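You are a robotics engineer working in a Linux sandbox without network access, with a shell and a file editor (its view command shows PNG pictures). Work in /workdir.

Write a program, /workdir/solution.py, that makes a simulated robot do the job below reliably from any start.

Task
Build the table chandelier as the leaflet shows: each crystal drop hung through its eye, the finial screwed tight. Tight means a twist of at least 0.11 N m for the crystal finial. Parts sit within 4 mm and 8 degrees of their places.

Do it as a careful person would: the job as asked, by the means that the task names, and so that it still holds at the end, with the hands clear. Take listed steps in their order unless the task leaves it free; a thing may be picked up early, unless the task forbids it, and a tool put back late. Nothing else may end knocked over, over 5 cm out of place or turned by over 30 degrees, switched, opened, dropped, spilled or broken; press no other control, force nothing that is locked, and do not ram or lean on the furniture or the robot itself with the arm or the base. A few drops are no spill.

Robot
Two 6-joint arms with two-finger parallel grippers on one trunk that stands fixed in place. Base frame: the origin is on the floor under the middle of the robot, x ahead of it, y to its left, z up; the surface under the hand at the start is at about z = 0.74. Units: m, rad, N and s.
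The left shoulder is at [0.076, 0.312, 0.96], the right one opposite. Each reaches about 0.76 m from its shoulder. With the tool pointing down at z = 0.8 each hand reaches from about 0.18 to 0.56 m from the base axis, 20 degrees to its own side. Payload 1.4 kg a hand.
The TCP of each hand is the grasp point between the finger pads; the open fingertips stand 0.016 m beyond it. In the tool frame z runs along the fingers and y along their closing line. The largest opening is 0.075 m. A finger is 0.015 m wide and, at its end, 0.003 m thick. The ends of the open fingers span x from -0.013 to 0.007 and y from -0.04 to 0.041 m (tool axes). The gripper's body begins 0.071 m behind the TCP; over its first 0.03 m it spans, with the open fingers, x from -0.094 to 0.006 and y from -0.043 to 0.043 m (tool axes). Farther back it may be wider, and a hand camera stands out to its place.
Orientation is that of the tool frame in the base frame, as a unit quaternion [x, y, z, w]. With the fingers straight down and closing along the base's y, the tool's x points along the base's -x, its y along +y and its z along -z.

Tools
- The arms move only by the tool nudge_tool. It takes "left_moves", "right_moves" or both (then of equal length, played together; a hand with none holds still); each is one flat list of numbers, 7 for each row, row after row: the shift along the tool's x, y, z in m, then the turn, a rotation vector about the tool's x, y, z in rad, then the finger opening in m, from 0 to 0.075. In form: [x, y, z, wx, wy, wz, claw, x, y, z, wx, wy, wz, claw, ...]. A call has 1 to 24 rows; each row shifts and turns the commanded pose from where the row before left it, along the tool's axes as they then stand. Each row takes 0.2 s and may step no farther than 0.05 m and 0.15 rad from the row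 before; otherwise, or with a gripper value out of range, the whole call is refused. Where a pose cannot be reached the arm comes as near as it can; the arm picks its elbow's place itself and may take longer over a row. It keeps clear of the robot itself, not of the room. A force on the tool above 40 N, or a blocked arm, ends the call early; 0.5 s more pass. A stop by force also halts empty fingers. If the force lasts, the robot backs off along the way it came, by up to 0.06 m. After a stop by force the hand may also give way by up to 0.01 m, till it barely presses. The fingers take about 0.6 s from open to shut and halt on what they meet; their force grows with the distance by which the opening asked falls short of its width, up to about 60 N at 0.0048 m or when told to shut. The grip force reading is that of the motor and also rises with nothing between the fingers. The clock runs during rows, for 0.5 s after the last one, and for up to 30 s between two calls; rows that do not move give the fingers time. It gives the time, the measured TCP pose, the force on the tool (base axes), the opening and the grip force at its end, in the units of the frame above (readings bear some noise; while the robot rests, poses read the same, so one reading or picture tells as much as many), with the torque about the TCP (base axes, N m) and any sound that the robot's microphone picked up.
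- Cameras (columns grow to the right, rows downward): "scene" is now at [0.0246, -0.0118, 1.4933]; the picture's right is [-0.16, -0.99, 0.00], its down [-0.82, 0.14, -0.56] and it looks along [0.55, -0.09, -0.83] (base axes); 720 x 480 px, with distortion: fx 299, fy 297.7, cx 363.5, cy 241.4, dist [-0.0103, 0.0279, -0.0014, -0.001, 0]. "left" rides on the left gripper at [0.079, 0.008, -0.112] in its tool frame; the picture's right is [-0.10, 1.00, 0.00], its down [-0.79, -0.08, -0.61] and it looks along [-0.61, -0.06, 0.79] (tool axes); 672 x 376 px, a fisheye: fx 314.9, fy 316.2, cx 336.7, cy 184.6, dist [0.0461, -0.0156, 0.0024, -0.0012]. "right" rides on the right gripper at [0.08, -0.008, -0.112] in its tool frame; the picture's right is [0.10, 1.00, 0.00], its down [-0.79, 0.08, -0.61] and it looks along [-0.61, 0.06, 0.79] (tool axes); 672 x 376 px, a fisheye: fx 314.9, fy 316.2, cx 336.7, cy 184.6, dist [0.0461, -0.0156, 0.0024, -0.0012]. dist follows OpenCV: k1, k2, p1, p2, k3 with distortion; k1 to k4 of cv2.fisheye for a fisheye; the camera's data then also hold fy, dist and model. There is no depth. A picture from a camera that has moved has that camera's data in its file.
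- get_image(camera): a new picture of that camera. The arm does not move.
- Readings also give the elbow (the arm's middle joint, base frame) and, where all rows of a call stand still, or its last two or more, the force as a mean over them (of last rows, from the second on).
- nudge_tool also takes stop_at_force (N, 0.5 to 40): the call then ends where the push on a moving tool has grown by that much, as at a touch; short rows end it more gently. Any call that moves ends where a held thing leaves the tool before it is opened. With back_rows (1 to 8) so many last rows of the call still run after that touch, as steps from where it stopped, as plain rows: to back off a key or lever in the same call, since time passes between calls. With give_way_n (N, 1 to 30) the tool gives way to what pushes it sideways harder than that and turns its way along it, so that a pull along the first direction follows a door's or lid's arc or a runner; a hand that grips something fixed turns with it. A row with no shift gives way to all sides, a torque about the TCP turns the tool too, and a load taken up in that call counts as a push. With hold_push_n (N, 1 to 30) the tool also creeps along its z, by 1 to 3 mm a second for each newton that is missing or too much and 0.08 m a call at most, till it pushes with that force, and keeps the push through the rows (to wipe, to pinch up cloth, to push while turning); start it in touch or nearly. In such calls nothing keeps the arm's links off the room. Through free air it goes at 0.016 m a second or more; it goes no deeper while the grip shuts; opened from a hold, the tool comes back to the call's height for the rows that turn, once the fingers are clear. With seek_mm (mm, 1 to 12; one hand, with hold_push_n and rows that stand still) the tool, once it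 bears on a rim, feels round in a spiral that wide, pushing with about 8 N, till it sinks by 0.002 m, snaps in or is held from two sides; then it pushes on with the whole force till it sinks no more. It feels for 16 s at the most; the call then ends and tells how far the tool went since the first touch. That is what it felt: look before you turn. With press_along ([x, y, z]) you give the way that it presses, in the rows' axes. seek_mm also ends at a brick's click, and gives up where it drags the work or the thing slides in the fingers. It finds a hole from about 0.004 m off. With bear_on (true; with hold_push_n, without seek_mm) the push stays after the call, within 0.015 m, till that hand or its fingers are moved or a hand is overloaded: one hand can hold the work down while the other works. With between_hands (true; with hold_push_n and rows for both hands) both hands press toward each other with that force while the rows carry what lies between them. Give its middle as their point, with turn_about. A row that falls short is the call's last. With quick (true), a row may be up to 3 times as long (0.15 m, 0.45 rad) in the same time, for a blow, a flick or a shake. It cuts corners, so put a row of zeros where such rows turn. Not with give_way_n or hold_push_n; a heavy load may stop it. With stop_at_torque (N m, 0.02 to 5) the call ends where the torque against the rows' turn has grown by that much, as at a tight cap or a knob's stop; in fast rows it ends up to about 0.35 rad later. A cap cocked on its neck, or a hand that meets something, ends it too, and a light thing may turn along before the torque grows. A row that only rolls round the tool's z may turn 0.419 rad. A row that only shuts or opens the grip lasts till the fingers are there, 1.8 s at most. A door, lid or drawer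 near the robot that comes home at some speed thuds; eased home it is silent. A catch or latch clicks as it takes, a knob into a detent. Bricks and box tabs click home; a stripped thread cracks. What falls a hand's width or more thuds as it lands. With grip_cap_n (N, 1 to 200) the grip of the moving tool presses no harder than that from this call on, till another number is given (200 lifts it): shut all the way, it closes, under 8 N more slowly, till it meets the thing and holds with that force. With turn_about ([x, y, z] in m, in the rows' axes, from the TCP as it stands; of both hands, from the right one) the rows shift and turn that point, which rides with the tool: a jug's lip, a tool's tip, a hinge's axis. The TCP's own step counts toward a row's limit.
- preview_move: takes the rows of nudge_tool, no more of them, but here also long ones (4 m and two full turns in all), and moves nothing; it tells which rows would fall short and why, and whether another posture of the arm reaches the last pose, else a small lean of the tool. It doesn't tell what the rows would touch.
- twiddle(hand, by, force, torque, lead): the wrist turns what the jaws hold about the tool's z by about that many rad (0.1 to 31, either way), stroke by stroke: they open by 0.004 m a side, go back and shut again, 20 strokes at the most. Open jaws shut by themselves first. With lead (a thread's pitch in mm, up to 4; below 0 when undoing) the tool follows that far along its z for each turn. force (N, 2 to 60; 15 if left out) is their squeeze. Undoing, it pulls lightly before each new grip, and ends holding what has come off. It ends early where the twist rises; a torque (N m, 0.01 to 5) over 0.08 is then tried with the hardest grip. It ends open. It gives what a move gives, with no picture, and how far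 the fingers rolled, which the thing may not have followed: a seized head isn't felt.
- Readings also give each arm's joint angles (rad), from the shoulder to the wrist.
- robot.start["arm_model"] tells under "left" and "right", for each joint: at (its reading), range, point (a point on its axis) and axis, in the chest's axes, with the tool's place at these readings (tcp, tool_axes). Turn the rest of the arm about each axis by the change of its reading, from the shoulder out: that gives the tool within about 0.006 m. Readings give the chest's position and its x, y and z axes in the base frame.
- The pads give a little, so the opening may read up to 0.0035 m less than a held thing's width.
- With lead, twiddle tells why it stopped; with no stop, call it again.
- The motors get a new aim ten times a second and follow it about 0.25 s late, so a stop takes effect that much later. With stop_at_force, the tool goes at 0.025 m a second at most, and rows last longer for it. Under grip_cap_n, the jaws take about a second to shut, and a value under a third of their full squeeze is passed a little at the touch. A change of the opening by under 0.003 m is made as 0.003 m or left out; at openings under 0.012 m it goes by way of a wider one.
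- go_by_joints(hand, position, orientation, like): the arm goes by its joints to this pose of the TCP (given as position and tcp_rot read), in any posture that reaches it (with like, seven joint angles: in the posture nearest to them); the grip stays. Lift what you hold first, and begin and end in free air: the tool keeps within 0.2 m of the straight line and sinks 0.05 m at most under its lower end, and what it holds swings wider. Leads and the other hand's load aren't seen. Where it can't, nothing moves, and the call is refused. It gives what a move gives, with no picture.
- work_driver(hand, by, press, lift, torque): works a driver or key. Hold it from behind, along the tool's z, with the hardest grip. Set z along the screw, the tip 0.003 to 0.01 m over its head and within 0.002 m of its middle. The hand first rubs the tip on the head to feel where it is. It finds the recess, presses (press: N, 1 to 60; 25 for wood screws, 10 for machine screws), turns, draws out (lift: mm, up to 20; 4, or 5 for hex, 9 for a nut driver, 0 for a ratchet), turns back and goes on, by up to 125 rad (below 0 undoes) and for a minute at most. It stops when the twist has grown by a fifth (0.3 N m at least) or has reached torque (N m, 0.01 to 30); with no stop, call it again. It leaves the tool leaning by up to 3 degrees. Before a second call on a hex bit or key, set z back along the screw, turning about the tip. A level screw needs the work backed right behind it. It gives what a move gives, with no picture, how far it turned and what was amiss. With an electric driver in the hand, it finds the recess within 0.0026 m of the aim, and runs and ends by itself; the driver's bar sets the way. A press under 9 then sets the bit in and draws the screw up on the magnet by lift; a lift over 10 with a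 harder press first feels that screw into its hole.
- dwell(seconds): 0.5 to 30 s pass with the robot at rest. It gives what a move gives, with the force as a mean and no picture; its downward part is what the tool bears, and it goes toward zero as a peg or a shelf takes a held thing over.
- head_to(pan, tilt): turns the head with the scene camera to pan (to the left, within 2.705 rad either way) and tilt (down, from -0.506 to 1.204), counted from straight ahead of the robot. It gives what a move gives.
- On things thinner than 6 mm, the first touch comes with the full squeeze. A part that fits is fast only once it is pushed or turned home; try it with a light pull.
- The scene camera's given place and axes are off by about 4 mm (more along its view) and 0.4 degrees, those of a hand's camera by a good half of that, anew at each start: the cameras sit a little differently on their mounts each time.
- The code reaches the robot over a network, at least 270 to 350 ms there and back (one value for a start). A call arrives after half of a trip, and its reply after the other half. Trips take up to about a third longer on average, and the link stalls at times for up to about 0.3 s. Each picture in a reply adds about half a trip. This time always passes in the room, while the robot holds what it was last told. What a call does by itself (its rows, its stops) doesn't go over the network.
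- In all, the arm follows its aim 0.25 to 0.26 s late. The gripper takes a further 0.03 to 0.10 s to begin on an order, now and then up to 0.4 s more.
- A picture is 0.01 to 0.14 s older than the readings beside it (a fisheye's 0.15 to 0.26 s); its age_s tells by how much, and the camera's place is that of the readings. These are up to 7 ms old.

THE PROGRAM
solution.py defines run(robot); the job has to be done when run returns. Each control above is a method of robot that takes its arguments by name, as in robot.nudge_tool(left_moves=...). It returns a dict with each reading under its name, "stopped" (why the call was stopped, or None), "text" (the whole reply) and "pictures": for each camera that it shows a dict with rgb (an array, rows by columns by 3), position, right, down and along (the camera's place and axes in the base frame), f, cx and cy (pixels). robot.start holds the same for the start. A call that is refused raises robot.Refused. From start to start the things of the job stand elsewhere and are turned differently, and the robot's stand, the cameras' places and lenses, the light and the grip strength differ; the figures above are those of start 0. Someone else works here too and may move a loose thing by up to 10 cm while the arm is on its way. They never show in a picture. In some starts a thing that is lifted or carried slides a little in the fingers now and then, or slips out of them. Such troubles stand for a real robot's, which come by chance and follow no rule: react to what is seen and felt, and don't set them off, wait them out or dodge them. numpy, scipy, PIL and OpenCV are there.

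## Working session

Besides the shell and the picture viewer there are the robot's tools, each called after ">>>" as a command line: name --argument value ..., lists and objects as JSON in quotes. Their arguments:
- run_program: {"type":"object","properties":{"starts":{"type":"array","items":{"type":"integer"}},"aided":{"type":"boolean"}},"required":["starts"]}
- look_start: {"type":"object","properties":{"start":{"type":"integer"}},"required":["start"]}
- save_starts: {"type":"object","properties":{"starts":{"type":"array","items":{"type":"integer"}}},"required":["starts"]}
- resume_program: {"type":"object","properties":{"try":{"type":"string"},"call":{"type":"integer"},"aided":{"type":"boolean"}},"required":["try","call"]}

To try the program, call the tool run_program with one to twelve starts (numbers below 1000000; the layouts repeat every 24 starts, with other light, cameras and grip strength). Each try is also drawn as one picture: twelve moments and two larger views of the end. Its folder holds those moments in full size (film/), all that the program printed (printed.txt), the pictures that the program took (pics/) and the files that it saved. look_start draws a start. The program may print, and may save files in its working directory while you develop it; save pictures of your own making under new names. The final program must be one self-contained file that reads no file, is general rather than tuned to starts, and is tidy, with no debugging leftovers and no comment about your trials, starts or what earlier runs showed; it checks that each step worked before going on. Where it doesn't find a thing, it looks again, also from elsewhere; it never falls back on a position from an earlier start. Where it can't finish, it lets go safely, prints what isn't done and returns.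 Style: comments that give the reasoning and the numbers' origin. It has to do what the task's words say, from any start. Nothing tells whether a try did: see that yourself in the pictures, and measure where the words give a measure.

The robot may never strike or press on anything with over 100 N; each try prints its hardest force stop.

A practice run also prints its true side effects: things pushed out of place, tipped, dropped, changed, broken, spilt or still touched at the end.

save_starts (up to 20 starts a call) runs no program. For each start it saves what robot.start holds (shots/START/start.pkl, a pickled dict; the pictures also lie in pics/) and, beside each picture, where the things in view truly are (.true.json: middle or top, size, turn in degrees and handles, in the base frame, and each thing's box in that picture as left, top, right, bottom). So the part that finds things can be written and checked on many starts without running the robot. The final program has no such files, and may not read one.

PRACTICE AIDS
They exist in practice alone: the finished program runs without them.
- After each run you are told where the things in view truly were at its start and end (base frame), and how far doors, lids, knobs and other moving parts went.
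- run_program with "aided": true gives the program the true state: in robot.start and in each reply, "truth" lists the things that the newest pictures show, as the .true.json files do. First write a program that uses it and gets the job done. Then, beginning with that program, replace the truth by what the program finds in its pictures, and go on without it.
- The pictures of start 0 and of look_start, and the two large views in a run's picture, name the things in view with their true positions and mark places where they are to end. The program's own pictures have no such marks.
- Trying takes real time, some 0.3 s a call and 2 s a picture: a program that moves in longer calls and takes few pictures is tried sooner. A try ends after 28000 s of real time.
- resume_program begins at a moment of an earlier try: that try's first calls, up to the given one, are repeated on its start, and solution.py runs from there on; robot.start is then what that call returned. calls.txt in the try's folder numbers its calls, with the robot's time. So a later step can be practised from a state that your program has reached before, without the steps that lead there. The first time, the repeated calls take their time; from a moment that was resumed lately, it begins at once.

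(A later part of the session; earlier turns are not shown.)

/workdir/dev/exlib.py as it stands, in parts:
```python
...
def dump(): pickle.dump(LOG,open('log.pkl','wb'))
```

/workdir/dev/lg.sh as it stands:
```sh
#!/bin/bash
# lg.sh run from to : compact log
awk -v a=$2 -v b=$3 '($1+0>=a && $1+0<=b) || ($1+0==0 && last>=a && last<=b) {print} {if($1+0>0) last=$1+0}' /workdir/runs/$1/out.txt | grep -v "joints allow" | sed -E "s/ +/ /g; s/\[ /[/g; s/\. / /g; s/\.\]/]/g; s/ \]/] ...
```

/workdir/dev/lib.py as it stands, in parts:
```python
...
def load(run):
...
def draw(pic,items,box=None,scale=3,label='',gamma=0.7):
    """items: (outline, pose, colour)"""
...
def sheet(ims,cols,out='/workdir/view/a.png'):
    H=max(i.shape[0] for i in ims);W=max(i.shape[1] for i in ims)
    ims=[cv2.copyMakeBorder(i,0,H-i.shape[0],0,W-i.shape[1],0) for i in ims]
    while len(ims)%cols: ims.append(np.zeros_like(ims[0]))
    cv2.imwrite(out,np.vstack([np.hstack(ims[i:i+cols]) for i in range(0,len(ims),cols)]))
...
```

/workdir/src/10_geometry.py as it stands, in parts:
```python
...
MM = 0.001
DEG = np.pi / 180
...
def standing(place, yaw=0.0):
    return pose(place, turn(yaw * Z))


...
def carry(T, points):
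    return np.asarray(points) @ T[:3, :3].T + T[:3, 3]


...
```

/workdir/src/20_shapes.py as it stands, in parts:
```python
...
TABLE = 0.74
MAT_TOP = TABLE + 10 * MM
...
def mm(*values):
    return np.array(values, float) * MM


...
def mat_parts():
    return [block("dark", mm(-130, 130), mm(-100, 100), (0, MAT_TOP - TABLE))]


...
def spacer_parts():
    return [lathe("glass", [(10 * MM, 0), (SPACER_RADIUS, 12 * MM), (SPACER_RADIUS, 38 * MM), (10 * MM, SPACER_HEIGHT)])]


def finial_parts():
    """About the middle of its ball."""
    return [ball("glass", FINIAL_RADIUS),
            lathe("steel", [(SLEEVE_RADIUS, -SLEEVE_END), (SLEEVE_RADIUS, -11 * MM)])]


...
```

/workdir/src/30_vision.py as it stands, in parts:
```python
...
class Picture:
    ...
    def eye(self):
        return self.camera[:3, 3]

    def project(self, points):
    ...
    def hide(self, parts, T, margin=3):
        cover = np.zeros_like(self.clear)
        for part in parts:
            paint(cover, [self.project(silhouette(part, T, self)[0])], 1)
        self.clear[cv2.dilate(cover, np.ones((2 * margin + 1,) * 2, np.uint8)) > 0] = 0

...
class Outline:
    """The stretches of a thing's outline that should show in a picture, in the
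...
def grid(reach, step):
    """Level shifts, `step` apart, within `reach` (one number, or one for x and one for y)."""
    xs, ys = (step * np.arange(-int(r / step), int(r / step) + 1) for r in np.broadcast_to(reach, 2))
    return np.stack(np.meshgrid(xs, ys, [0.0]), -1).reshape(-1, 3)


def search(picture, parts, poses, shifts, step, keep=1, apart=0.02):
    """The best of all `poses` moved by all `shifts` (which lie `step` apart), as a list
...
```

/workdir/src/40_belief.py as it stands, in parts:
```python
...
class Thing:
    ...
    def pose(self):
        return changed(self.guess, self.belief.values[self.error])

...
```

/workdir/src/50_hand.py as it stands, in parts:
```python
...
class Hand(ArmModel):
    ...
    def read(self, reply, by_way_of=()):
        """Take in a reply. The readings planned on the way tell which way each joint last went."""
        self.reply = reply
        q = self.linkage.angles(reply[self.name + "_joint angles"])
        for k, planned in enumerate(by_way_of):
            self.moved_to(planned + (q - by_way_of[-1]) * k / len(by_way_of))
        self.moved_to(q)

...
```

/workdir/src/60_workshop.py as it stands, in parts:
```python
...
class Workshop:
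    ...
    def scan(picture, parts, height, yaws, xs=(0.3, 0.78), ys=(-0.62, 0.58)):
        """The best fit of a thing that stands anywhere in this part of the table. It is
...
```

View /workdir/start0/pics/000_scene.png

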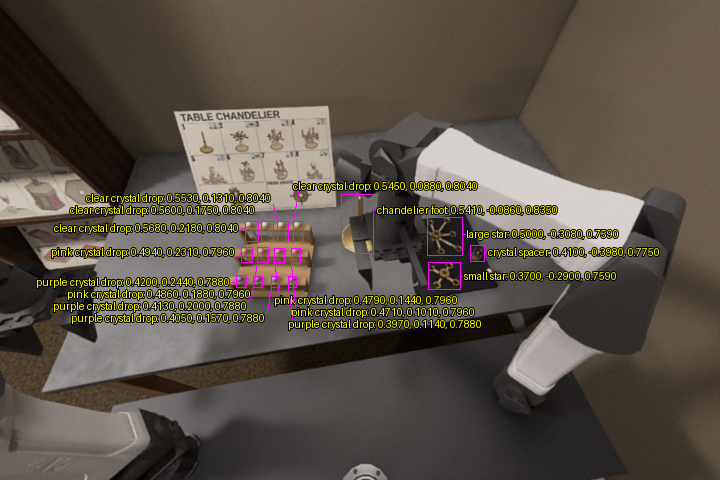

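```bash
cd /workdir && ls runs | tr '\n' ' '; ls runs/014_start4 | head -30; W=170 dev/lg.sh 014_start4 100 210
```

```text
002_start1 004_start2 005_start19 005_start2 006_start0 006_start1 006_start10 006_start11 006_start2 006_start3 006_start4 006_start5 006_start6 006_start7 006_start8 006_start9 007_start12 007_start13 007_start14 007_start15 007_start16 007_start17 007_start18 007_start19 007_start20 007_start21 007_start22 007_start23 008_start14 008_start6 008_start9 009_start17 009_start8 010_start8 011_start3 011_start8 012_start8 013_start4 013_start8 014_start19 014_start4 014_start8 calls.txt
ck_a.pkl
ck_b.pkl
ck_c.pkl
ck_pink0.pkl
ck_pink1.pkl
dbg.pkl
film
film.png
out.txt
pics
printed.txt
solution.py
 100 218.1 mv l 14 at [476 271 953] [-3 15] err [1.1 0.3 0.9] [0.1 -0.2 -0.1] w 0.00
 101 218.1 see 101_left see_fingers 1.00 183/183 sd [2.7 2.1 2.5] d [1.5 1.9 -2.2] [-0.1 -0.1 -0.1]
 102 218.1 see 102_left rack 0.86 403/570 sd [29.1 20.8 16] d [-1.6 -9.7 -4] [0.5 0.5 -2.7]
 102 218.1 see 102_left foot 1.00 28/66 sd [13.2 6.9 1.5] d [-3.2 -1.8 0.1] [0 0 -0.3]
 102 218.1 see 102_left large star 0.60 35/106 sd [0.9 1.7 1.3] d [0.4 -0.5 0.6] [-0.1 -0.1 0.1]
 103 225.4 mv l 8 at [535 242 902] [57 15] err [0.3 0.3 0.1] [0 0 0] w 0.00
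 104 225.4 see 104_left see_fingers 0.94 171/181 sd [0.2 0.2 0.5] d [0 0.1 0.1] [0 0 0]
 105 225.4 see 105_left rack 0.77 422/702 sd [2.3 1.5 2.4] d [-0.2 -1.2 -1.2] [0 0 -0.1]
 105 225.4 see 105_left foot 0.00 0/296 sd [1.1 1.2 1.1] d [0 0 0] [0 0 0]
 105 225.4 see 105_left large star 0.00 0/232 sd [1 1.2 1.1] d [0 0 0] [0 0 0]
 106 230.5 mv l 7 at [479 232 870] [27 45] err [0 -1.2 1.3] [0.1 -0.1 -0.1] w 0.00
 107 230.5 see 107_left rack 0.84 557/817 sd [2.8 1.7 2.3] d [-0.2 0.6 -0.8] [0.4 0.4 0.4]
 107 230.5 see 107_left foot 0.00 0/364 sd [1.2 1.2 0.9] d [0 0 0] [0 0 0]
 107 230.5 see 107_left large star 0.00 0/214 sd [1.1 1.2 1] d [0 0 0] [0 0 0]
 108 235.5 mv l 9 at [477 316 870] [-33 45] err [-0.1 -0.1 1.3] [0 -0.2 -0.1] w 0.00
 109 235.5 see 109_left rack 0.71 421/704 sd [1.5 1.8 1.6] d [-0.3 1.7 -1] [0.4 0.1 0.1]
 109 235.5 see 109_left foot 0.91 83/91 sd [1.2 1.2 0.9] d [-0.7 0.5 -0.9] [0.1 -0.1 -0.1]
 109 235.5 see 109_left large star 0.87 34/39 sd [0.7 1.1 0.7] d [-0.2 -0.1 0.1] [0 -0.1 -0.1]
 110 239.8 mv l 6 at [528 305 902] [-63 15] err [-1.8 -0.1 1.2] [0.2 0.4 -0.2] w 0.00
 111 239.8 see 111_left rack 0.80 394/694 sd [1.4 1.2 1.2] d [-0.1 -0.4 -0.5] [-0.1 0.1 0.1]
 111 239.8 see 111_left foot 0.84 26/79 sd [0.9 1 0.8] d [-0.6 -0.4 0.6] [-0.1 0 -0]
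 111 239.8 see 111_left large star 0.85 22/73 sd [0.7 1 0.7] d [0.2 -0.1 0.3] [0 0 0]
 112 244.8 mv l 8 at [519 271 894] [-3 15] err [-0.4 0.1 -0.6] [0 0 0.3] w 0.00
 113 244.8 see 113_left rack 0.73 380/766 sd [1.3 1.1 1.3] d [-0.6 0.2 -1.1] [0 0.1 -0]
 113 244.8 see 113_left foot 1.00 22/126 sd [0.9 0.9 0.8] d [-0.4 0.1 -0.1] [0 0 -0]
 113 244.8 see 113_left large star 0.83 5/94 sd [0.7 0.9 0.7] d [-0.2 -0.1 0.2] [0 0 -0]
 113 244.8 == checkpoint c
 113 244.8 plan pink drop 0.9214601836602552 [-20.7 20]
 114 247.1 claw l (0.0294,) -> 0.0292 0.1
 115 249.5 mv l 4 at [559 212 868] [-10 20] err [-1.2 -2.3 -1.3] [-0.4 0.2 -0.1] w 0.00
 116 249.5 see 116_left rack 0.69 373/918 sd [0.9 0.9 0.9] d [0.7 3 0.2] [0.1 -0.1 0.3]
 116 249.5 see 116_left pink drop 0.91 30/33 sd [0.7 0.8 0.6] d [0.4 0.7 0.2] [0 0 0]
 117 252.0 mv l 2 at [559 212 868] [-10 20] err [-0.8 -0.8 -1] [0 0.2 -0.2] w 0.00
 118 254.7 mv l 6 at [559 212 833] [-10 20] err [1.2 -0.8 1.6] [0 -0.4 0] w 0.00
 119 254.7 see 119_left pink drop 0.76 29/38 sd [0.7 0.9 0.8] d [-0.4 -2.5 0.1] [0 0 -0.2]
 120 257.1 mv l 2 at [559 212 833] [-10 20] err [0.1 -0.4 1.2] [0 -0.1 0] w 0.00
 121 259.0 mv l 2 at [559 211 834] [-10 20] err [0 0 0.2] [0 -0.1 0] w 0.00
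 122 260.9 mv l 2 at [559 211 833] [-10 20] err [0.4 -0.1 1.2] [0 -0.2 0] w 0.00
 123 262.7 mv l 2 at [559 211 834] [-10 20] err [0 0 0] [0 0 0] w 0.00
 124 264.6 mv l 2 at [559 211 834] [-10 20] err [-0.4 0.1 -0.1] [0 0.1 0] w 0.00
 125 266.5 mv l 2 at [559 211 834] [-10 20] err [0.4 -0.1 0.1] [0 -0.1 0] w 0.00
 126 268.8 claw l (0, 12) -> 0.0166 12.0
 127 272.4 mv l 10 at [560 211 901] [-10 20] err [0.2 0.1 0.5] [-0.1 0 0] w 0.15
 128 272.4 see 128_left see_load 0.68 15/38 sd [1 0.5 1] d [0.2 0.2 0] [0 0.1 -0]
 129 276.9 mv l 11 at [502 103 941] [-38 20] err [1 -0.3 0.2] [-0.2 -0.1 0] w 0.15
 130 280.3 mv l 10 at [405 5 937] [-71 20] err [0.2 0 1] [0 -0.1 0.2] w 0.15
 131 280.3 see 131_left large star 0.86 163/199 sd [1.3 1.5 1.5] d [0.8 -0.1 4.1] [-0.6 -0.1 0.1]
 131 280.3 see 131_left foot 0.85 39/77 sd [0.7 0.7 0.6] d [-0.5 -0.4 -0.5] [-0.1 0.3 -0.1]
 131 280.3 see 131_left see_load 0.90 19/38 sd [0.6 1 1] d [-0.2 0.2 0.5] [0 0 0]
 132 282.8 mv l 2 at [406 3 919] [-71 19] err [-0.6 0 -0.4] [0 0.2 0.1] w 0.15
 133 282.8 see 133_left large star 0.87 162/208 sd [0.6 0.6 0.8] d [-0.2 -0.3 1] [-0.1 0 -0.1]
 133 282.8 see 133_left foot 0.84 53/108 sd [0.6 0.6 0.6] d [-0.4 -0.2 -0.2] [0 0.1 -0]
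 133 282.8 see 133_left see_load 0.95 20/38 sd [0.6 1 1] d [0 0.4 0.3] [-0.1 0 0]
 134 285.4 mv l 2 at [406 3 915] [-71 19] err [-0.2 0.3 -1.2] [0.1 0 -0.1] w 0.15
 135 287.8 mv l 5 at [406 4 896] [-71 20] err [-0.3 0.4 -0.7] [0.1 0.1 0.1] w 0.15
 135 287.8 lag 36.50000000000001 [0.5 -0.6 0.7 -0.1 -0.1 -0]
 137 291.4 mv l 8 at [406 4 859] [-71 20] err [0.9 0.6 4.4] [0.1 0 0.1] w 0.15
 137 291.4 lag 0.0 [-0.9 -0.7 -4.4 0 0 -0.1]
 139 294.0 mv l 3 at [406 4 857] [-71 20] err [-0.9 0 4.8] [0 0.3 -0] w 0.15
 139 294.0 seat [1.3 0 -2.8 0 -0.1 0]
 141 296.3 claw l (0.0294,) -> 0.0295 0.0
 142 299.2 mv l 7 at [405 4 907] [-71 20] err [-0.5 0.8 -1.2] [0.2 0.2 -0.2] w 0.00
 143 299.2 see 143_left large star 0.89 162/213 sd [1 1 1.1] d [-0.9 0.1 -0.2] [-0.1 0.3 0.2]
 143 299.2 see 143_left foot 0.88 100/127 sd [0.6 0.6 0.6] d [0.2 0.3 -0.4] [0.1 -0.1 0.1]
 143 299.2 see 143_left pink drop 0.84 26/31 sd [0.7 0.7 0.6] d [-0.1 -0.1 0.2] [0 0 -0]
 143 299.2 truth [('pink c', [540.0, 331.0, 796.0], -79.0, 0), ('pink c', [548.0, 288.0, 796.0], -79.0, 0), ('pink c', [556.0, 245.0, 796.0], -79.0, 0), ('pink c', [407.0
 143 299.2 == checkpoint pink0
 143 299.2 plan pink drop 0.8914601836602551 [-16 25]
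 144 301.1 claw l (0.0294,) -> 0.0295 0.1
 145 305.9 mv l 14 at [550 254 867] [-5 25] err [0.2 -1.6 0.9] [0.1 -0.1 -0.1] w 0.00
 146 305.9 see 146_left rack 0.68 367/872 sd [1.1 1 1] d [0.4 0.6 0.7] [0 -0.1 0]
 146 305.9 see 146_left pink drop 1.00 33/33 sd [0.7 0.8 0.5] d [-0.3 0.1 -0.2] [0 0 0]
 147 309.2 mv l 6 at [549 254 832] [-5 25] err [-0.6 0.4 -2] [-0.1 0.3 -0.1] w 0.00
 148 309.2 see 148_left pink drop 0.68 26/38 sd [0.7 0.7 0.7] d [-0.6 -0.6 -0.8] [0 0.1 -0]
 149 311.6 mv l 2 at [549 254 832] [-5 25] err [-0.2 0.3 -1.4] [0.1 0.2 0.1] w 0.00
 150 313.5 mv l 2 at [549 254 832] [-5 25] err [0 1 -0.7] [0.2 0.1 -0.1] w 0.00
 151 315.4 mv l 2 at [549 254 832] [-5 25] err [0 0 -0] [0 0 -0] w 0.00
 152 317.8 claw l (0, 12) -> 0.0169 13.3
 153 321.3 mv l 10 at [549 254 898] [-5 25] err [0.3 0.7 1.1] [0 -0.2 0] w 0.15
 154 321.3 see 154_left see_load 0.52 11/38 sd [1 0.5 1] d [-0.7 0 -0.9] [0 0 0]
 155 326.7 mv l 15 at [470 53 989] [-14 24] err [0.8 -0.3 -0.8] [-0.2 0.1 0] w 0.15
 156 331.0 mv l 14 at [357 -58 934] [-20 25] err [-0.8 -1.2 0.2] [0 -0.2 -0.1] w 0.15
 157 331.0 see 157_left large star 0.89 132/168 sd [1.1 1.2 1.2] d [1.4 0.7 0.8] [-0.1 0 0.3]
 157 331.0 see 157_left foot 0.93 42/74 sd [0.6 0.7 0.6] d [-0.1 0.6 0] [-0.1 0.1 0.3]
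 157 331.0 see 157_left see_load 0.80 16/38 sd [1 0.6 1] d [0.5 -0.1 0.5] [0 -0.1 -0]
 158 333.6 mv l 2 at [356 -59 917] [-20 25] err [0.5 -2.1 1.4] [-0.1 -0.1 -0.2] w 0.15
 159 335.5 mv l 2 at [357 -60 915] [-21 24] err [0 0 0.1] [0 0 0.1] w 0.15
 160 335.5 see 160_left large star 0.90 133/163 sd [0.6 0.7 0.8] d [0.3 -0.5 0.7] [-0.1 -0.1 0.1]
 160 335.5 see 160_left foot 0.83 35/89 sd [0.6 0.6 0.6] d [-0.2 0 -0.2] [0 0 0.1]
 160 335.5 see 160_left see_load 0.55 12/38 sd [1 0.6 1] d [0 -0.4 -0.2] [0 -0.1 -0]
 161 338.2 mv l 2 at [356 -60 913] [-20 24] err [-0.7 -0.8 0.8] [-0.2 0.1 -0.1] w 0.15
 162 340.1 mv l 2 at [356 -60 914] [-20 24] err [-0.1 -0.2 0.7] [-0.1 0 -0.1] w 0.15
 163 341.9 mv l 2 at [356 -60 914] [-20 24] err [0.2 0.1 -0] [-0.1 0.1 0.1] w 0.15
 164 343.8 mv l 2 at [356 -60 914] [-20 24] err [0 0 0] [0 0 -0] w 0.15
 165 345.6 mv l 2 at [356 -60 914] [-20 24] err [0 0 0] [0 0 -0] w 0.15
 166 347.6 mv l 2 at [356 -60 914] [-20 24] err [0 0 0] [0 0 -0] w 0.15
 167 350.3 mv l 6 at [356 -58 893] [-20 25] err [-0.3 -0.1 -0.3] [0.1 0 0.1] w 0.15
 167 350.3 lag 36.50000000000001 [0.4 0 0.3 0 0 -0]
 169 353.9 mv l 8 at [356 -58 857] [-20 25] err [0 -0.6 0.6] [-0.1 -0.1 -0] w 0.15
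 169 353.9 lag 0.0 [-0.2 0.7 -0.6 0 0 0]
 171 356.5 mv l 3 at [356 -58 855] [-20 25] err [-0.8 -0.9 1.5] [0 0 -0.1] w 0.15
 171 356.5 seat [0.7 0.9 0.5 0 0 0.1]
 173 358.8 claw l (0.0294,) -> 0.0288 0.1
 174 361.7 mv l 7 at [356 -59 902] [-20 25] err [-0.5 0.4 -0.3] [0.2 0.2 -0.1] w 0.00
 175 361.7 see 175_left large star 0.47 80/181 sd [0.9 1 1] d [1.1 -0.2 0.3] [-0.3 0.1 0.3]
 175 361.7 see 175_left foot 0.82 31/111 sd [1 1.1 1] d [-0.2 -0.1 -0.2] [0 0 -0]
 175 361.7 see 175_left pink drop 0.97 31/32 sd [0.8 0.8 0.8] d [-0.1 -1 0.4] [0 0 -0]
 175 361.7 truth [('pink c', [539.0, 331.0, 796.0], -80.0, 0), ('pink c', [547.0, 288.0, 796.0], -80.0, 0), ('pink c', [361.0, -68.0, 824.0], -94.0, 0), ('pink c', [405.0
 175 361.7 == checkpoint pink1
 175 361.7 plan pink drop 0.6215624628556541 [-11 30]
 176 364.6 claw l (0.0294,) -> 0.0288 0.0
 178 371.8 mv l 18 at [541 296 867] [0 30] err [-0.9 -0.3 -0.6] [0.2 0.1 0.9] w 0.00
 179 371.8 see 179_left rack 0.67 347/835 sd [1.1 1 1] d [-0.6 0.5 -0.3] [-0.1 0.1 0.1]
 179 371.8 see 179_left pink drop 1.00 34/34 sd [0.7 0.8 0.5] d [-0.5 0.3 -0.3] [0 0.1 0]
 180 375.1 mv l 6 at [541 297 832] [0 30] err [0.1 -0.7 2.1] [0.1 -0.3 -0.2] w 0.00
 181 375.1 see 181_left pink drop 0.89 34/38 sd [0.7 0.7 0.7] d [0.4 -0.9 0.4] [0 -0.1 -0.1]
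 182 377.6 mv l 2 at [541 296 832] [-1 30] err [0.7 0.9 1.3] [0 -0.2 0.1] w 0.00
 183 379.5 mv l 2 at [540 296 833] [0 30] err [0.2 0.5 0.1] [0.1 0 0.1] w 0.00
 184 381.4 mv l 2 at [541 296 833] [0 30] err [0 0.1 0] [0.1 0 -0.1] w 0.00
 185 383.2 mv l 2 at [541 296 833] [0 30] err [0 0.1 -0] [0.1 0 -0.1] w 0.00
 186 385.1 mv l 2 at [541 296 833] [0 30] err [0 0 0] [0 0 -0] w 0.00
 187 386.9 mv l 2 at [541 296 833] [0 30] err [0.2 0 0.7] [0 -0.1 -0.1] w 0.00
 188 389.2 claw l (0, 12) -> 0.0166 13.0
 189 392.7 mv l 10 at [541 298 900] [0 30] err [0.3 0.3 0.6] [-0.1 0 0.1] w 0.15
 190 392.7 see 190_left see_load 0.76 16/38 sd [1 0.5 1] d [-0.5 -0.1 -0.8] [0 0 -0]
 191 397.8 mv l 14 at [536 126 941] [-35 29] err [1.4 0.9 0.4] [0 0.2 0.3] w 0.15
 192 401.7 mv l 12 at [466 -39 937] [-70 30] err [1.6 1.8 1.5] [0 0.2 0.3] w 0.15
 193 401.7 see 193_left large star 0.35 47/244 sd [1.1 1 1.1] d [0.9 0.6 0.6] [0 -0.1 0.2]
 193 401.7 see 193_left foot 0.97 57/97 sd [1.3 1.2 1.1] d [0.4 -1 1] [-0.1 -0.1 0.1]
 193 401.7 see 193_left see_load 0.81 17/38 sd [0.6 1 1] d [0.1 -0.4 0.8] [0.1 0 0]
 194 404.7 mv l 4 at [466 -39 919] [-70 30] err [0.8 0.3 -1.1] [0.1 0 0] w 0.15
 195 404.7 see 195_left large star 0.30 40/235 sd [0.7 0.8 0.8] d [0.7 0.6 0.1] [0 0 0.2]
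 195 404.7 see 195_left foot 0.93 65/128 sd [0.9 0.9 0.8] d [0 -0.5 0.6] [-0.1 0 0.2]
 195 404.7 see 195_left see_load 0.86 18/38 sd [0.6 1 1] d [0 0.5 -0] [0.1 0 -0]
 196 407.3 mv l 2 at [466 -39 917] [-70 30] err [0.2 0.3 -0] [0.1 0 0.2] w 0.15
 197 409.2 mv l 2 at [466 -39 917] [-70 30] err [0.1 0.2 0.1] [-0.2 0.2 0.1] w 0.15
 198 411.1 mv l 2 at [467 -39 917] [-70 30] err [-0.1 0 0] [0 0.1 0.1] w 0.15
 199 412.9 mv l 2 at [467 -39 917] [-70 30] err [0.6 0.7 0] [0 0 0.1] w 0.15
 200 414.8 mv l 2 at [467 -39 918] [-70 30] err [-0.2 -0.2 0] [-0.1 0.1 0] w 0.15
 201 416.6 mv l 2 at [467 -39 918] [-71 30] err [0.3 -0.4 1.3] [-0.1 -0.1 0.1] w 0.15
 202 419.3 mv l 6 at [466 -39 896] [-70 30] err [8 -9.1 10.3] [-2.5 -1.7 -0.2] w 0.15
 202 419.3 lag 36.50000000000001 [-10.1 12.4 -10.7 1.1 0.7 0.1]
 204 423.5 mv l 11 at [466 -39 859] [-70 30] err [6.5 -12.8 8.3] [-2.4 -2.5 -0.9] w 0.15
 204 423.5 lag 0.0 [-9.6 15.9 -8.7 1.1 1.1 0.4]
 206 426.7 mv l 6 at [466 -39 857] [-70 30] err [6.9 -11.9 9.1] [-2.3 -2.3 -0.7] w 0.15
 206 426.7 seat [-9.8 14.9 -7.5 1 1 0.3]
Traceback (most recent call last):
 File "solution.py", line 1584, in run
 try: experiment(ROB)
 ~~~~~~~~~~^^^^^
 File "solution.py", line 1604, in experiment
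 for k in range(4): j.hang(c,j.large_star); tr(j,c); checkpoint(j,c+str(k))
 ~~~~~~^^^^^^^^^^^^^^^^
 File "solution.py", line 1489, in hang
 self.fit_on(hand, star, seat, -reach * Z, [depth, depth - 15 * MM, 0], [star, self.foot])
 ~~~~~~~~~~~^^^^^^^^^^^^^^^^^^^^^^^^^^^^^^^^^^^^^^^^^^^^^^^^^^^^^^^^^^^^^^^^^^^^^^^^^^^^^^
 File "solution.py", line 1438, in fit_on
 raise Trouble(f"the {hand.load.thing.name} does not go down")
<run_path>.Trouble: the pink drop does not go down
```

```bash
cd /workdir && python dev/v.py 014_start4 160 168 170 175 s=1.6 c=2 b=130,30,560,376; grep -n "truth" runs/014_start4/out.txt | cut -c1-420
```

```text
55:  32   77.8    truth [('chande', [593.0, 12.0, 835.0], -127.0, 0)]
93:  68  149.7    truth [('chande', [414.0, -58.0, 835.0], -127.0, 0)]
129:  97  204.4    truth [('chande', [414.0, -58.0, 835.0], -127.0, 0)]
130:  97  204.4    truth [('large ', [415.0, -58.0, 844.0], -37.0, 0)]
198: 143  299.2    truth [('pink c', [540.0, 331.0, 796.0], -79.0, 0), ('pink c', [548.0, 288.0, 796.0], -79.0, 0), ('pink c', [556.0, 245.0, 796.0], -79.0, 0), ('pink c', [407.0, -6.0, 824.0], -141.0, 0)]
240: 175  361.7    truth [('pink c', [539.0, 331.0, 796.0], -80.0, 0), ('pink c', [547.0, 288.0, 796.0], -80.0, 0), ('pink c', [361.0, -68.0, 824.0], -94.0, 0), ('pink c', [405.0, -6.0, 824.0], -139.0, 0)]
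```

View /workdir/view/a.png

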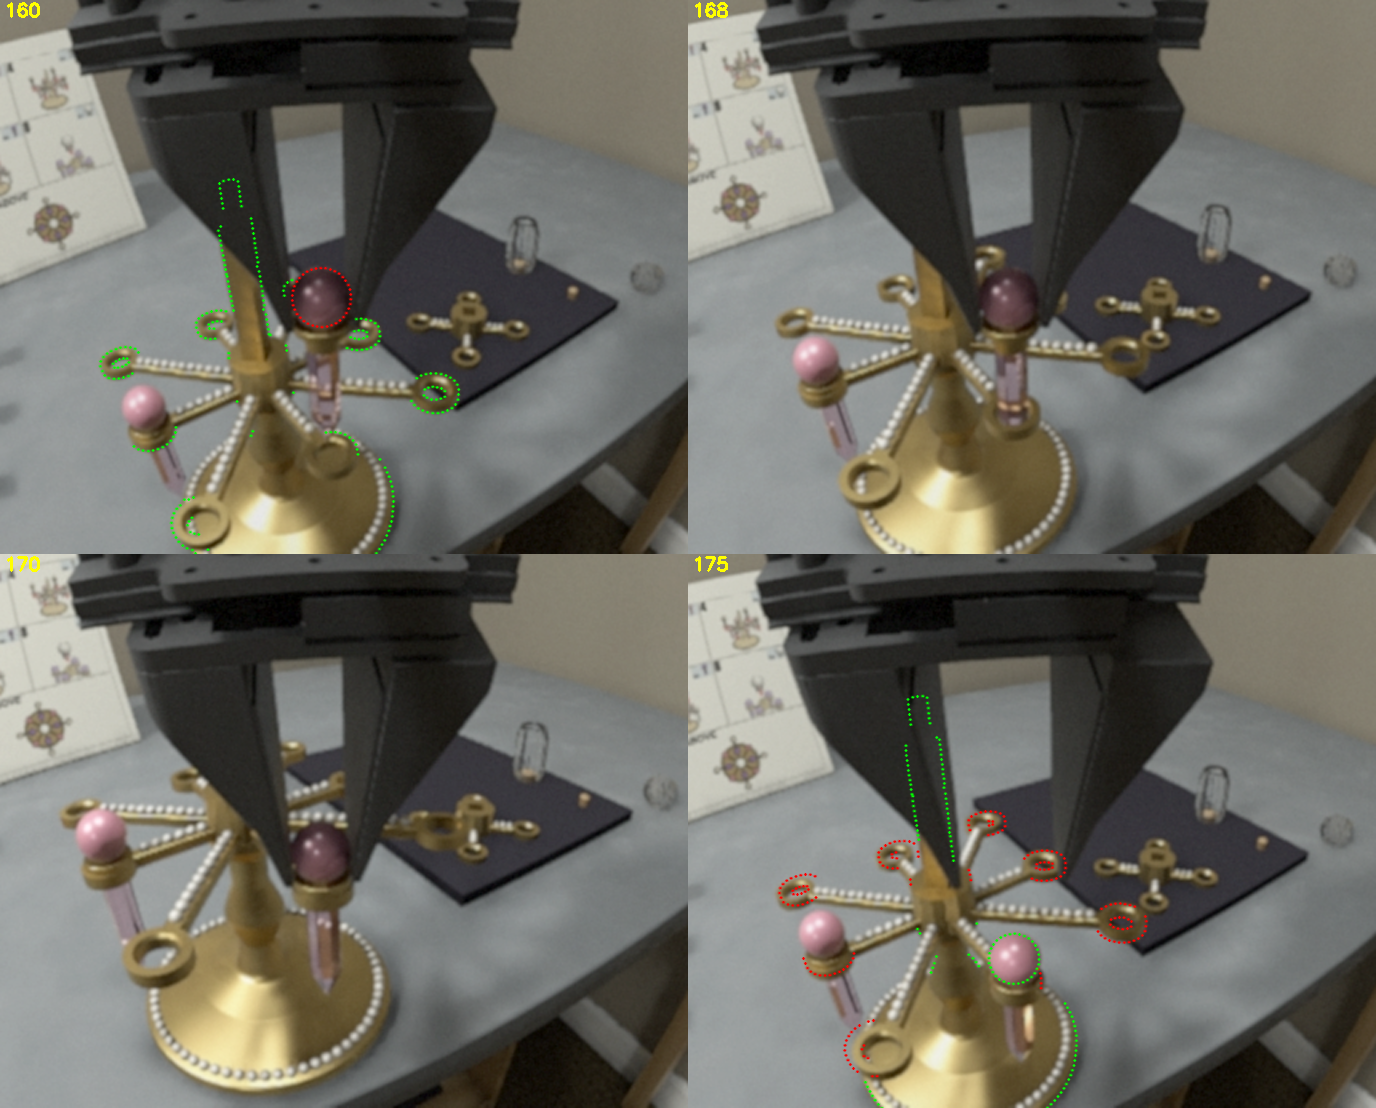

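```bash
cd /workdir && cat dev/k15.py | head -30; python - <<'E'
import pickle,numpy as np
exec(open('/workdir/dev/lib.py').read())
for run in ['006_start8','006_start0','006_start4','007_start17']:
    s,out,truth=load(run)
    print(run,[ (o['cam'][0]) for o in out])
    for o in out:
        for t in (o['truth'] or []):
            if 'finial' in t['name']: print(t); break
        else: continue
        break
E
```

```text
exec(open('/workdir/dev/lib.py').read())
class R: pass
def tr(truth,n): return np.mean([t['centre'] for t in truth if t['name']==n],0)
for k in range(24):
    st,V,truth=load(('006_start%d' if k<12 else '007_start%d')%k)
    pic=Picture([v for v in V if v['cam']=='scene'][0]['p'])
    r=R(); r.start=st; W=Workshop(r); out=[]; t0=time.time()
    rack=rack_parts()+[p.moved(pose(rack_place(c,j))) for c in RACK_ROWS for j in range(4) for p in drop_parts(c)]
    for n,parts,h,yaws,name in (('foot',W.foot.parts,TABLE,[0],'chandelier foot'),('large',W.large_star.parts,MAT_TOP,np.arange(0,90,10)*DEG,'large star'),('small',W.small_star.parts,MAT_TOP,np.arange(0,90,15)*DEG,'small star'),
            ('rack',rack,TABLE,np.arange(-42,43,6)*DEG,'pink crystal drop'),('mat',mat_parts(),TABLE,np.arange(-42,43,6)*DEG,None),('leaf',leaflet_parts(),TABLE,np.arange(-28,29,4)*DEG,None)):
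        f=W.scan(pic,parts,h,yaws,*([(0.58,0.9)] if n=='leaf' else []))
        e=(f.pose[:2,3]-tr(truth,name)[:2])*1e3 if name else f.pose[:2,3]*1e3
        out.append('%s %.2f/%d (%.0f,%.0f)'%(n,f.share,f.count,*e))
        if n=='mat': near=carry(f.pose,parts[0].points)[:,0].min()
    print(k,' '.join(out),'edge %.3f'%W.front_edge(pic,tr(truth,'chandelier foot')[1],0.42),'t %.1f'%(time.time()-t0),flush=True)
006_start8 ['s', 'r', 'r', 'r', 'r', 'r', 'r', 'l', 'l', 'l', 's']
006_start0 ['s', 'r', 'r', 'r', 'r', 'r', 'r', 'l', 'l', 'l', 's']
006_start4 ['s', 'r', 'r', 'r', 'r', 'r', 'r', 'l', 'l', 'l', 's']
007_start17 ['s', 'r', 'r', 'r', 'r', 'r', 'r', 'l', 'l', 'l', 's']
```

```bash
cd /workdir && grep -h finial -r runs/*/printed.txt runs/*/out.txt 2>/dev/null | head -3 | cut -c1-300; grep -rl finial shots 2>/dev/null | head; python - <<'E'
exec(open('/workdir/dev/lib.py').read())
ims=[]
for run in ['006_start8','006_start0','006_start4']:
    s,out,truth=load(run)
    for o in out[1:7]:
        im=(255*(o['p']['rgb']/255)**0.7).astype(np.uint8)[::-1,::-1,::-1]
        ims.append(cv2.resize(im,None,fx=0.5,fy=0.5,interpolation=cv2.INTER_AREA))
    print(sorted(set(t['name'] for o in out for t in (o['truth'] or []))))
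sheet(ims,6)
E
```

```text
['chandelier foot', 'clear crystal drop', 'crystal spacer', 'large star', 'pink crystal drop', 'purple crystal drop', 'small star']
['chandelier foot', 'clear crystal drop', 'crystal spacer', 'large star', 'pink crystal drop', 'purple crystal drop', 'small star']
['chandelier foot', 'clear crystal drop', 'crystal spacer', 'large star', 'pink crystal drop', 'purple crystal drop', 'small star']
```

View /workdir/view/a.png

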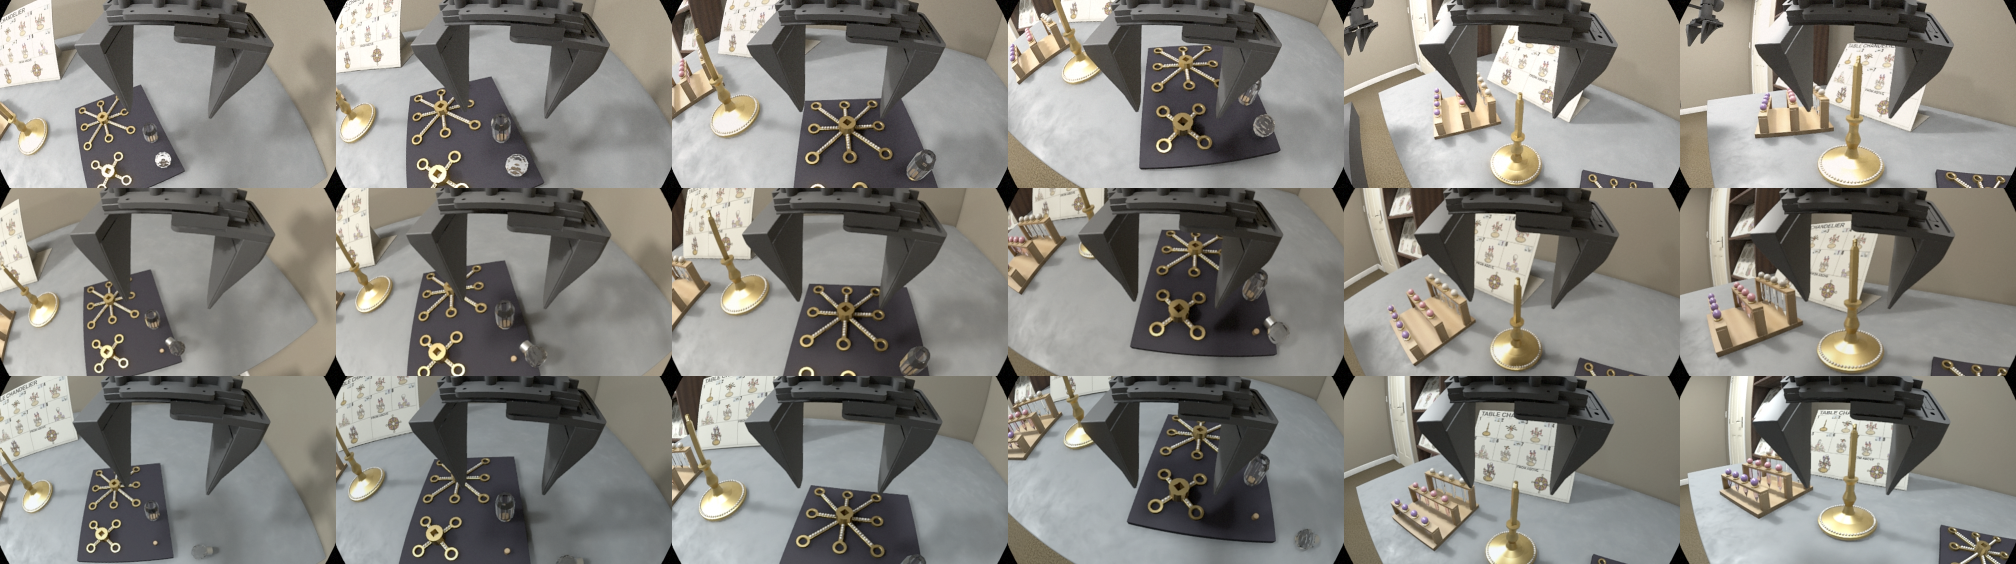

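```bash
cd /workdir && cat > dev/f1.py <<'E'
exec(open('/workdir/dev/lib.py').read())
class R: pass
ims=[]
for k in range(24):
    st,V,truth=load(('006_start%d' if k<12 else '007_start%d')%k)
    pic=Picture([v for v in V if v['cam']=='scene'][0]['p'])
    r=R(); r.start=st; W=Workshop(r)
    mat=W.scan(pic,mat_parts(),TABLE,np.arange(-42,43,6)*DEG).pose
    peg=carry(mat,mm(-100,-70,10))
    u,v=pic.project(peg).astype(int)
    ims.append(draw(pic,[(np.array([peg]),np.eye(4),(0,0,255))],(u-35,v-40,u+55,v+40),3.5,str(k)))
sheet(ims,6)
E
python dev/f1.py
```

```text
(no output)
```

View /workdir/view/a.png

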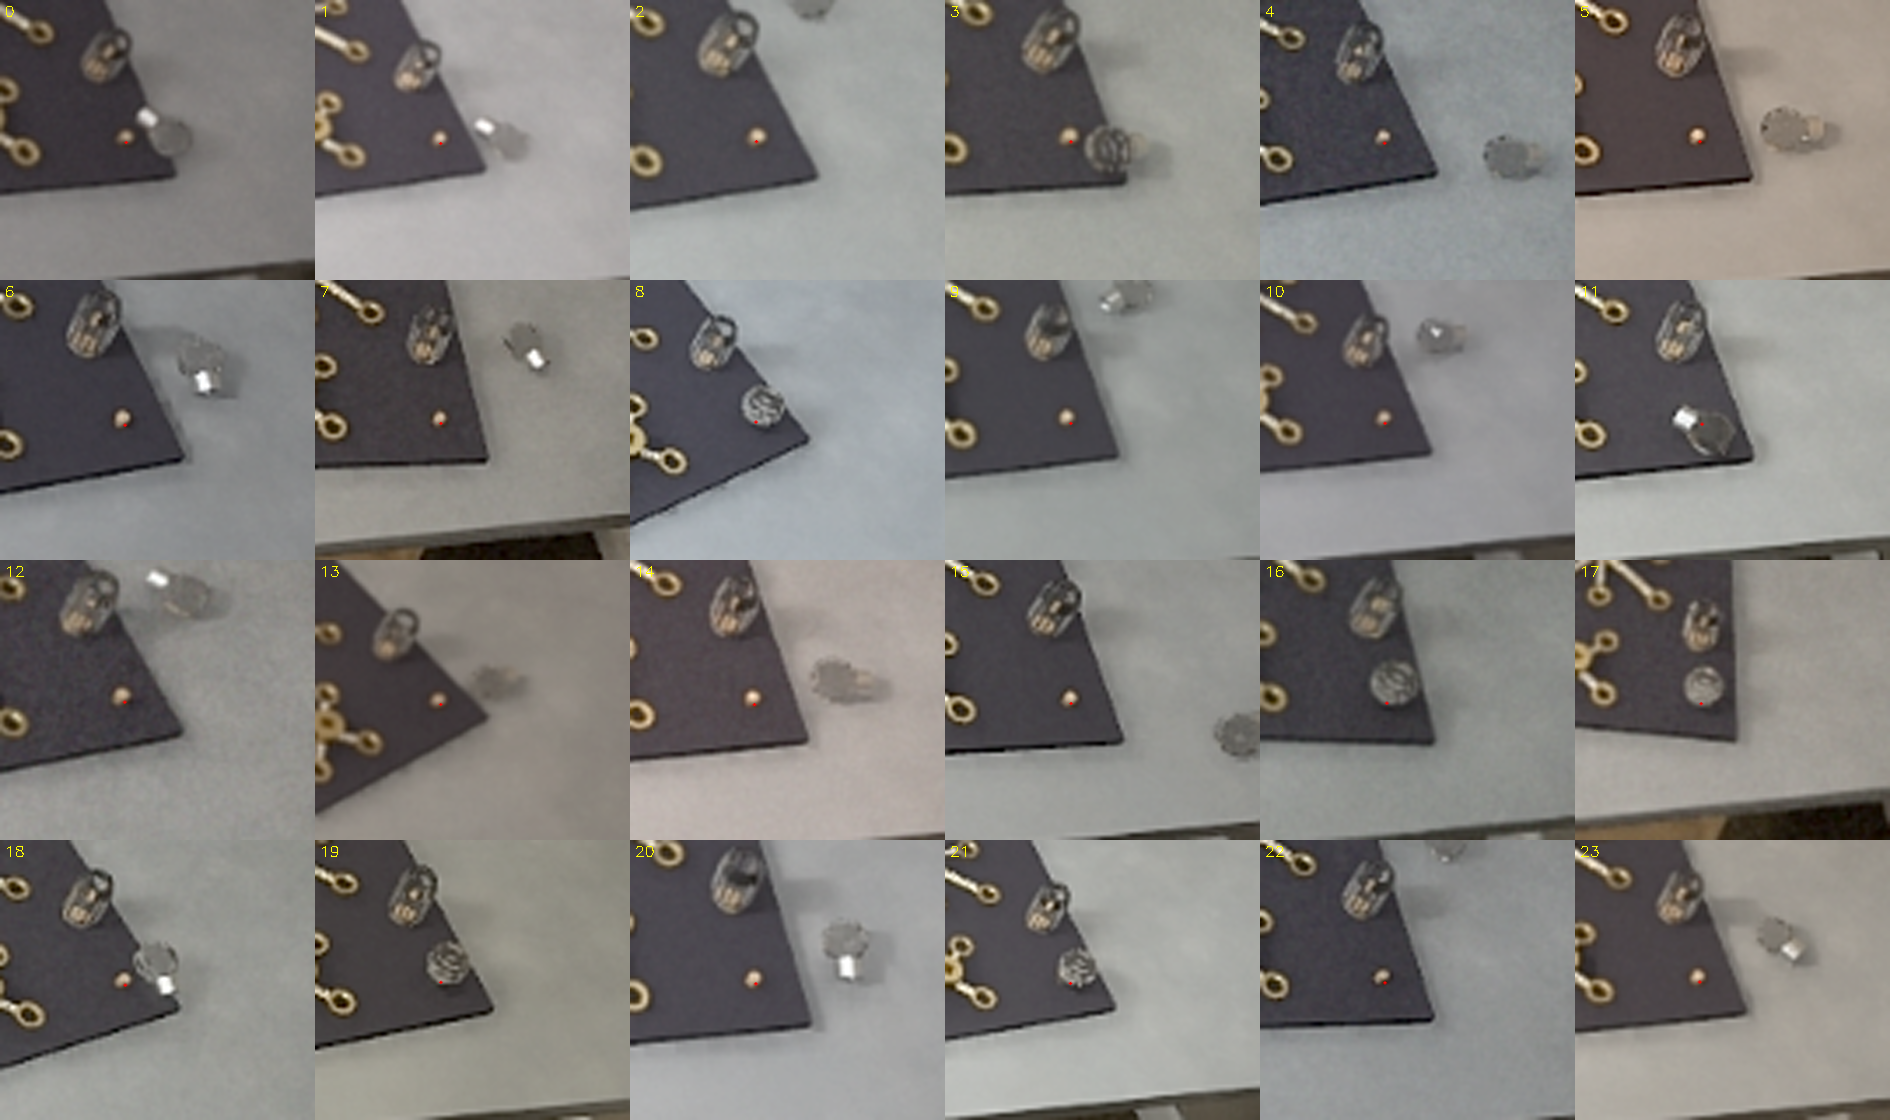

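```bash
cd /workdir && cat > dev/f1.py <<'E'
exec(open('/workdir/dev/lib.py').read())
class R: pass
ims=[]; G={}
for k in range(24):
    st,V,truth=load(('006_start%d' if k<12 else '007_start%d')%k)
    pic=Picture([v for v in V if v['cam']=='scene'][0]['p'])
    r=R(); r.start=st; W=Workshop(r)
    mat=W.scan(pic,mat_parts(),TABLE,np.arange(-42,43,6)*DEG).pose
    L=W.scan(pic,W.large_star.parts,MAT_TOP,np.arange(0,90,10)*DEG).pose
    pic.hide(W.large_star.parts,L)
    S=W.scan(pic,W.small_star.parts,MAT_TOP,np.arange(0,90,15)*DEG).pose
    pic.hide(W.small_star.parts,S); pic.hide(spacer_parts(),standing(carry(mat,mm(-35,-70,10))),2); pic.fields={}
    peg=carry(mat,mm(-100,-70,10))
    u,v=pic.project(peg).astype(int)
    parts=finial_parts()[:1]
    fs=search(pic,parts,[pose(peg+8*MM*Z)],grid(0.16,2*MM),2*MM,keep=3)
    G[k]=(fs[0][1][:3,3],peg)
    print(k,[(round(s,2),((T[:2,3]-peg[:2])*1e3).round().tolist()) for s,T in fs])
    ims.append(draw(pic,[(Outline(pic,parts,T),T,c) for (s,T),c in zip(fs,[(0,255,0),(0,0,255),(255,0,0)])],(u-45,v-60,u+75,v+40),2.5,str(k)))
sheet(ims,6); pickle.dump(G,open('dev/finials.pkl','wb'))
E
python dev/f1.py
```

```text
0 [(np.float64(0.71), [-126.0, -34.0]), (np.float64(0.7), [-2.0, -34.0]), (np.float64(0.51), [-124.0, 4.0])]
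1 [(np.float64(0.65), [-12.0, -58.0]), (np.float64(0.48), [-158.0, -22.0]), (np.float64(0.46), [-156.0, 16.0])]
2 [(np.float64(0.68), [104.0, -82.0]), (np.float64(0.55), [-150.0, -26.0]), (np.float64(0.46), [-142.0, -54.0])]
3 [(np.float64(0.62), [-128.0, -48.0]), (np.float64(0.61), [-14.0, -22.0]), (np.float64(0.59), [-150.0, 130.0])]
4 [(np.float64(0.61), [-28.0, -80.0]), (np.float64(0.51), [-154.0, 106.0]), (np.float64(0.46), [-148.0, 136.0])]
5 [(np.float64(0.61), [2.0, -56.0]), (np.float64(0.57), [-130.0, -52.0]), (np.float64(0.52), [-128.0, -80.0])]
6 [(np.float64(0.61), [24.0, -68.0]), (np.float64(0.45), [-154.0, 92.0]), (np.float64(0.44), [-160.0, 68.0])]
7 [(np.float64(0.73), [62.0, -80.0]), (np.float64(0.59), [42.0, -90.0]), (np.float64(0.57), [-114.0, -94.0])]
8 [(np.float64(0.75), [10.0, 0.0]), (np.float64(0.55), [-156.0, -76.0]), (np.float64(0.42), [-16.0, -24.0])]
9 [(np.float64(0.68), [-134.0, -88.0]), (np.float64(0.53), [-156.0, 160.0]), (np.float64(0.53), [98.0, -70.0])]
10 [(np.float64(0.61), [72.0, -62.0]), (np.float64(0.52), [-130.0, -40.0]), (np.float64(0.48), [-160.0, -44.0])]
11 [(np.float64(0.56), [-14.0, -2.0]), (np.float64(0.54), [-118.0, 96.0]), (np.float64(0.47), [-116.0, 116.0])]
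12 [(np.float64(0.57), [72.0, -74.0]), (np.float64(0.5), [-158.0, 38.0]), (np.float64(0.48), [-20.0, -14.0])]
13 [(np.float64(0.64), [10.0, -44.0]), (np.float64(0.53), [4.0, 4.0]), (np.float64(0.46), [52.0, -16.0])]
14 [(np.float64(0.61), [8.0, -58.0]), (np.float64(0.53), [-126.0, -82.0]), (np.float64(0.52), [2.0, -84.0])]
15 [(np.float64(0.84), [-42.0, -106.0]), (np.float64(0.53), [-138.0, 124.0]), (np.float64(0.52), [-126.0, -50.0])]
16 [(np.float64(0.64), [12.0, 0.0]), (np.float64(0.54), [-150.0, -42.0]), (np.float64(0.43), [-114.0, -2.0])]
17 [(np.float64(0.79), [14.0, -4.0]), (np.float64(0.62), [-146.0, 14.0]), (np.float64(0.61), [-124.0, -2.0])]
18 [(np.float64(0.5), [12.0, -28.0]), (np.float64(0.43), [28.0, 0.0]), (np.float64(0.43), [-160.0, -54.0])]
19 [(np.float64(0.63), [8.0, -6.0]), (np.float64(0.48), [-130.0, 114.0]), (np.float64(0.45), [-134.0, 20.0])]
20 [(np.float64(0.67), [-126.0, -106.0]), (np.float64(0.54), [12.0, -82.0]), (np.float64(0.48), [-148.0, 160.0])]
21 [(np.float64(0.64), [10.0, 0.0]), (np.float64(0.48), [-132.0, 116.0]), (np.float64(0.47), [-138.0, 6.0])]
22 [(np.float64(0.69), [110.0, -86.0]), (np.float64(0.6), [-134.0, -58.0]), (np.float64(0.53), [-128.0, -20.0])]
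23 [(np.float64(0.72), [10.0, -84.0]), (np.float64(0.55), [34.0, -72.0]), (np.float64(0.53), [-160.0, -54.0])]
```

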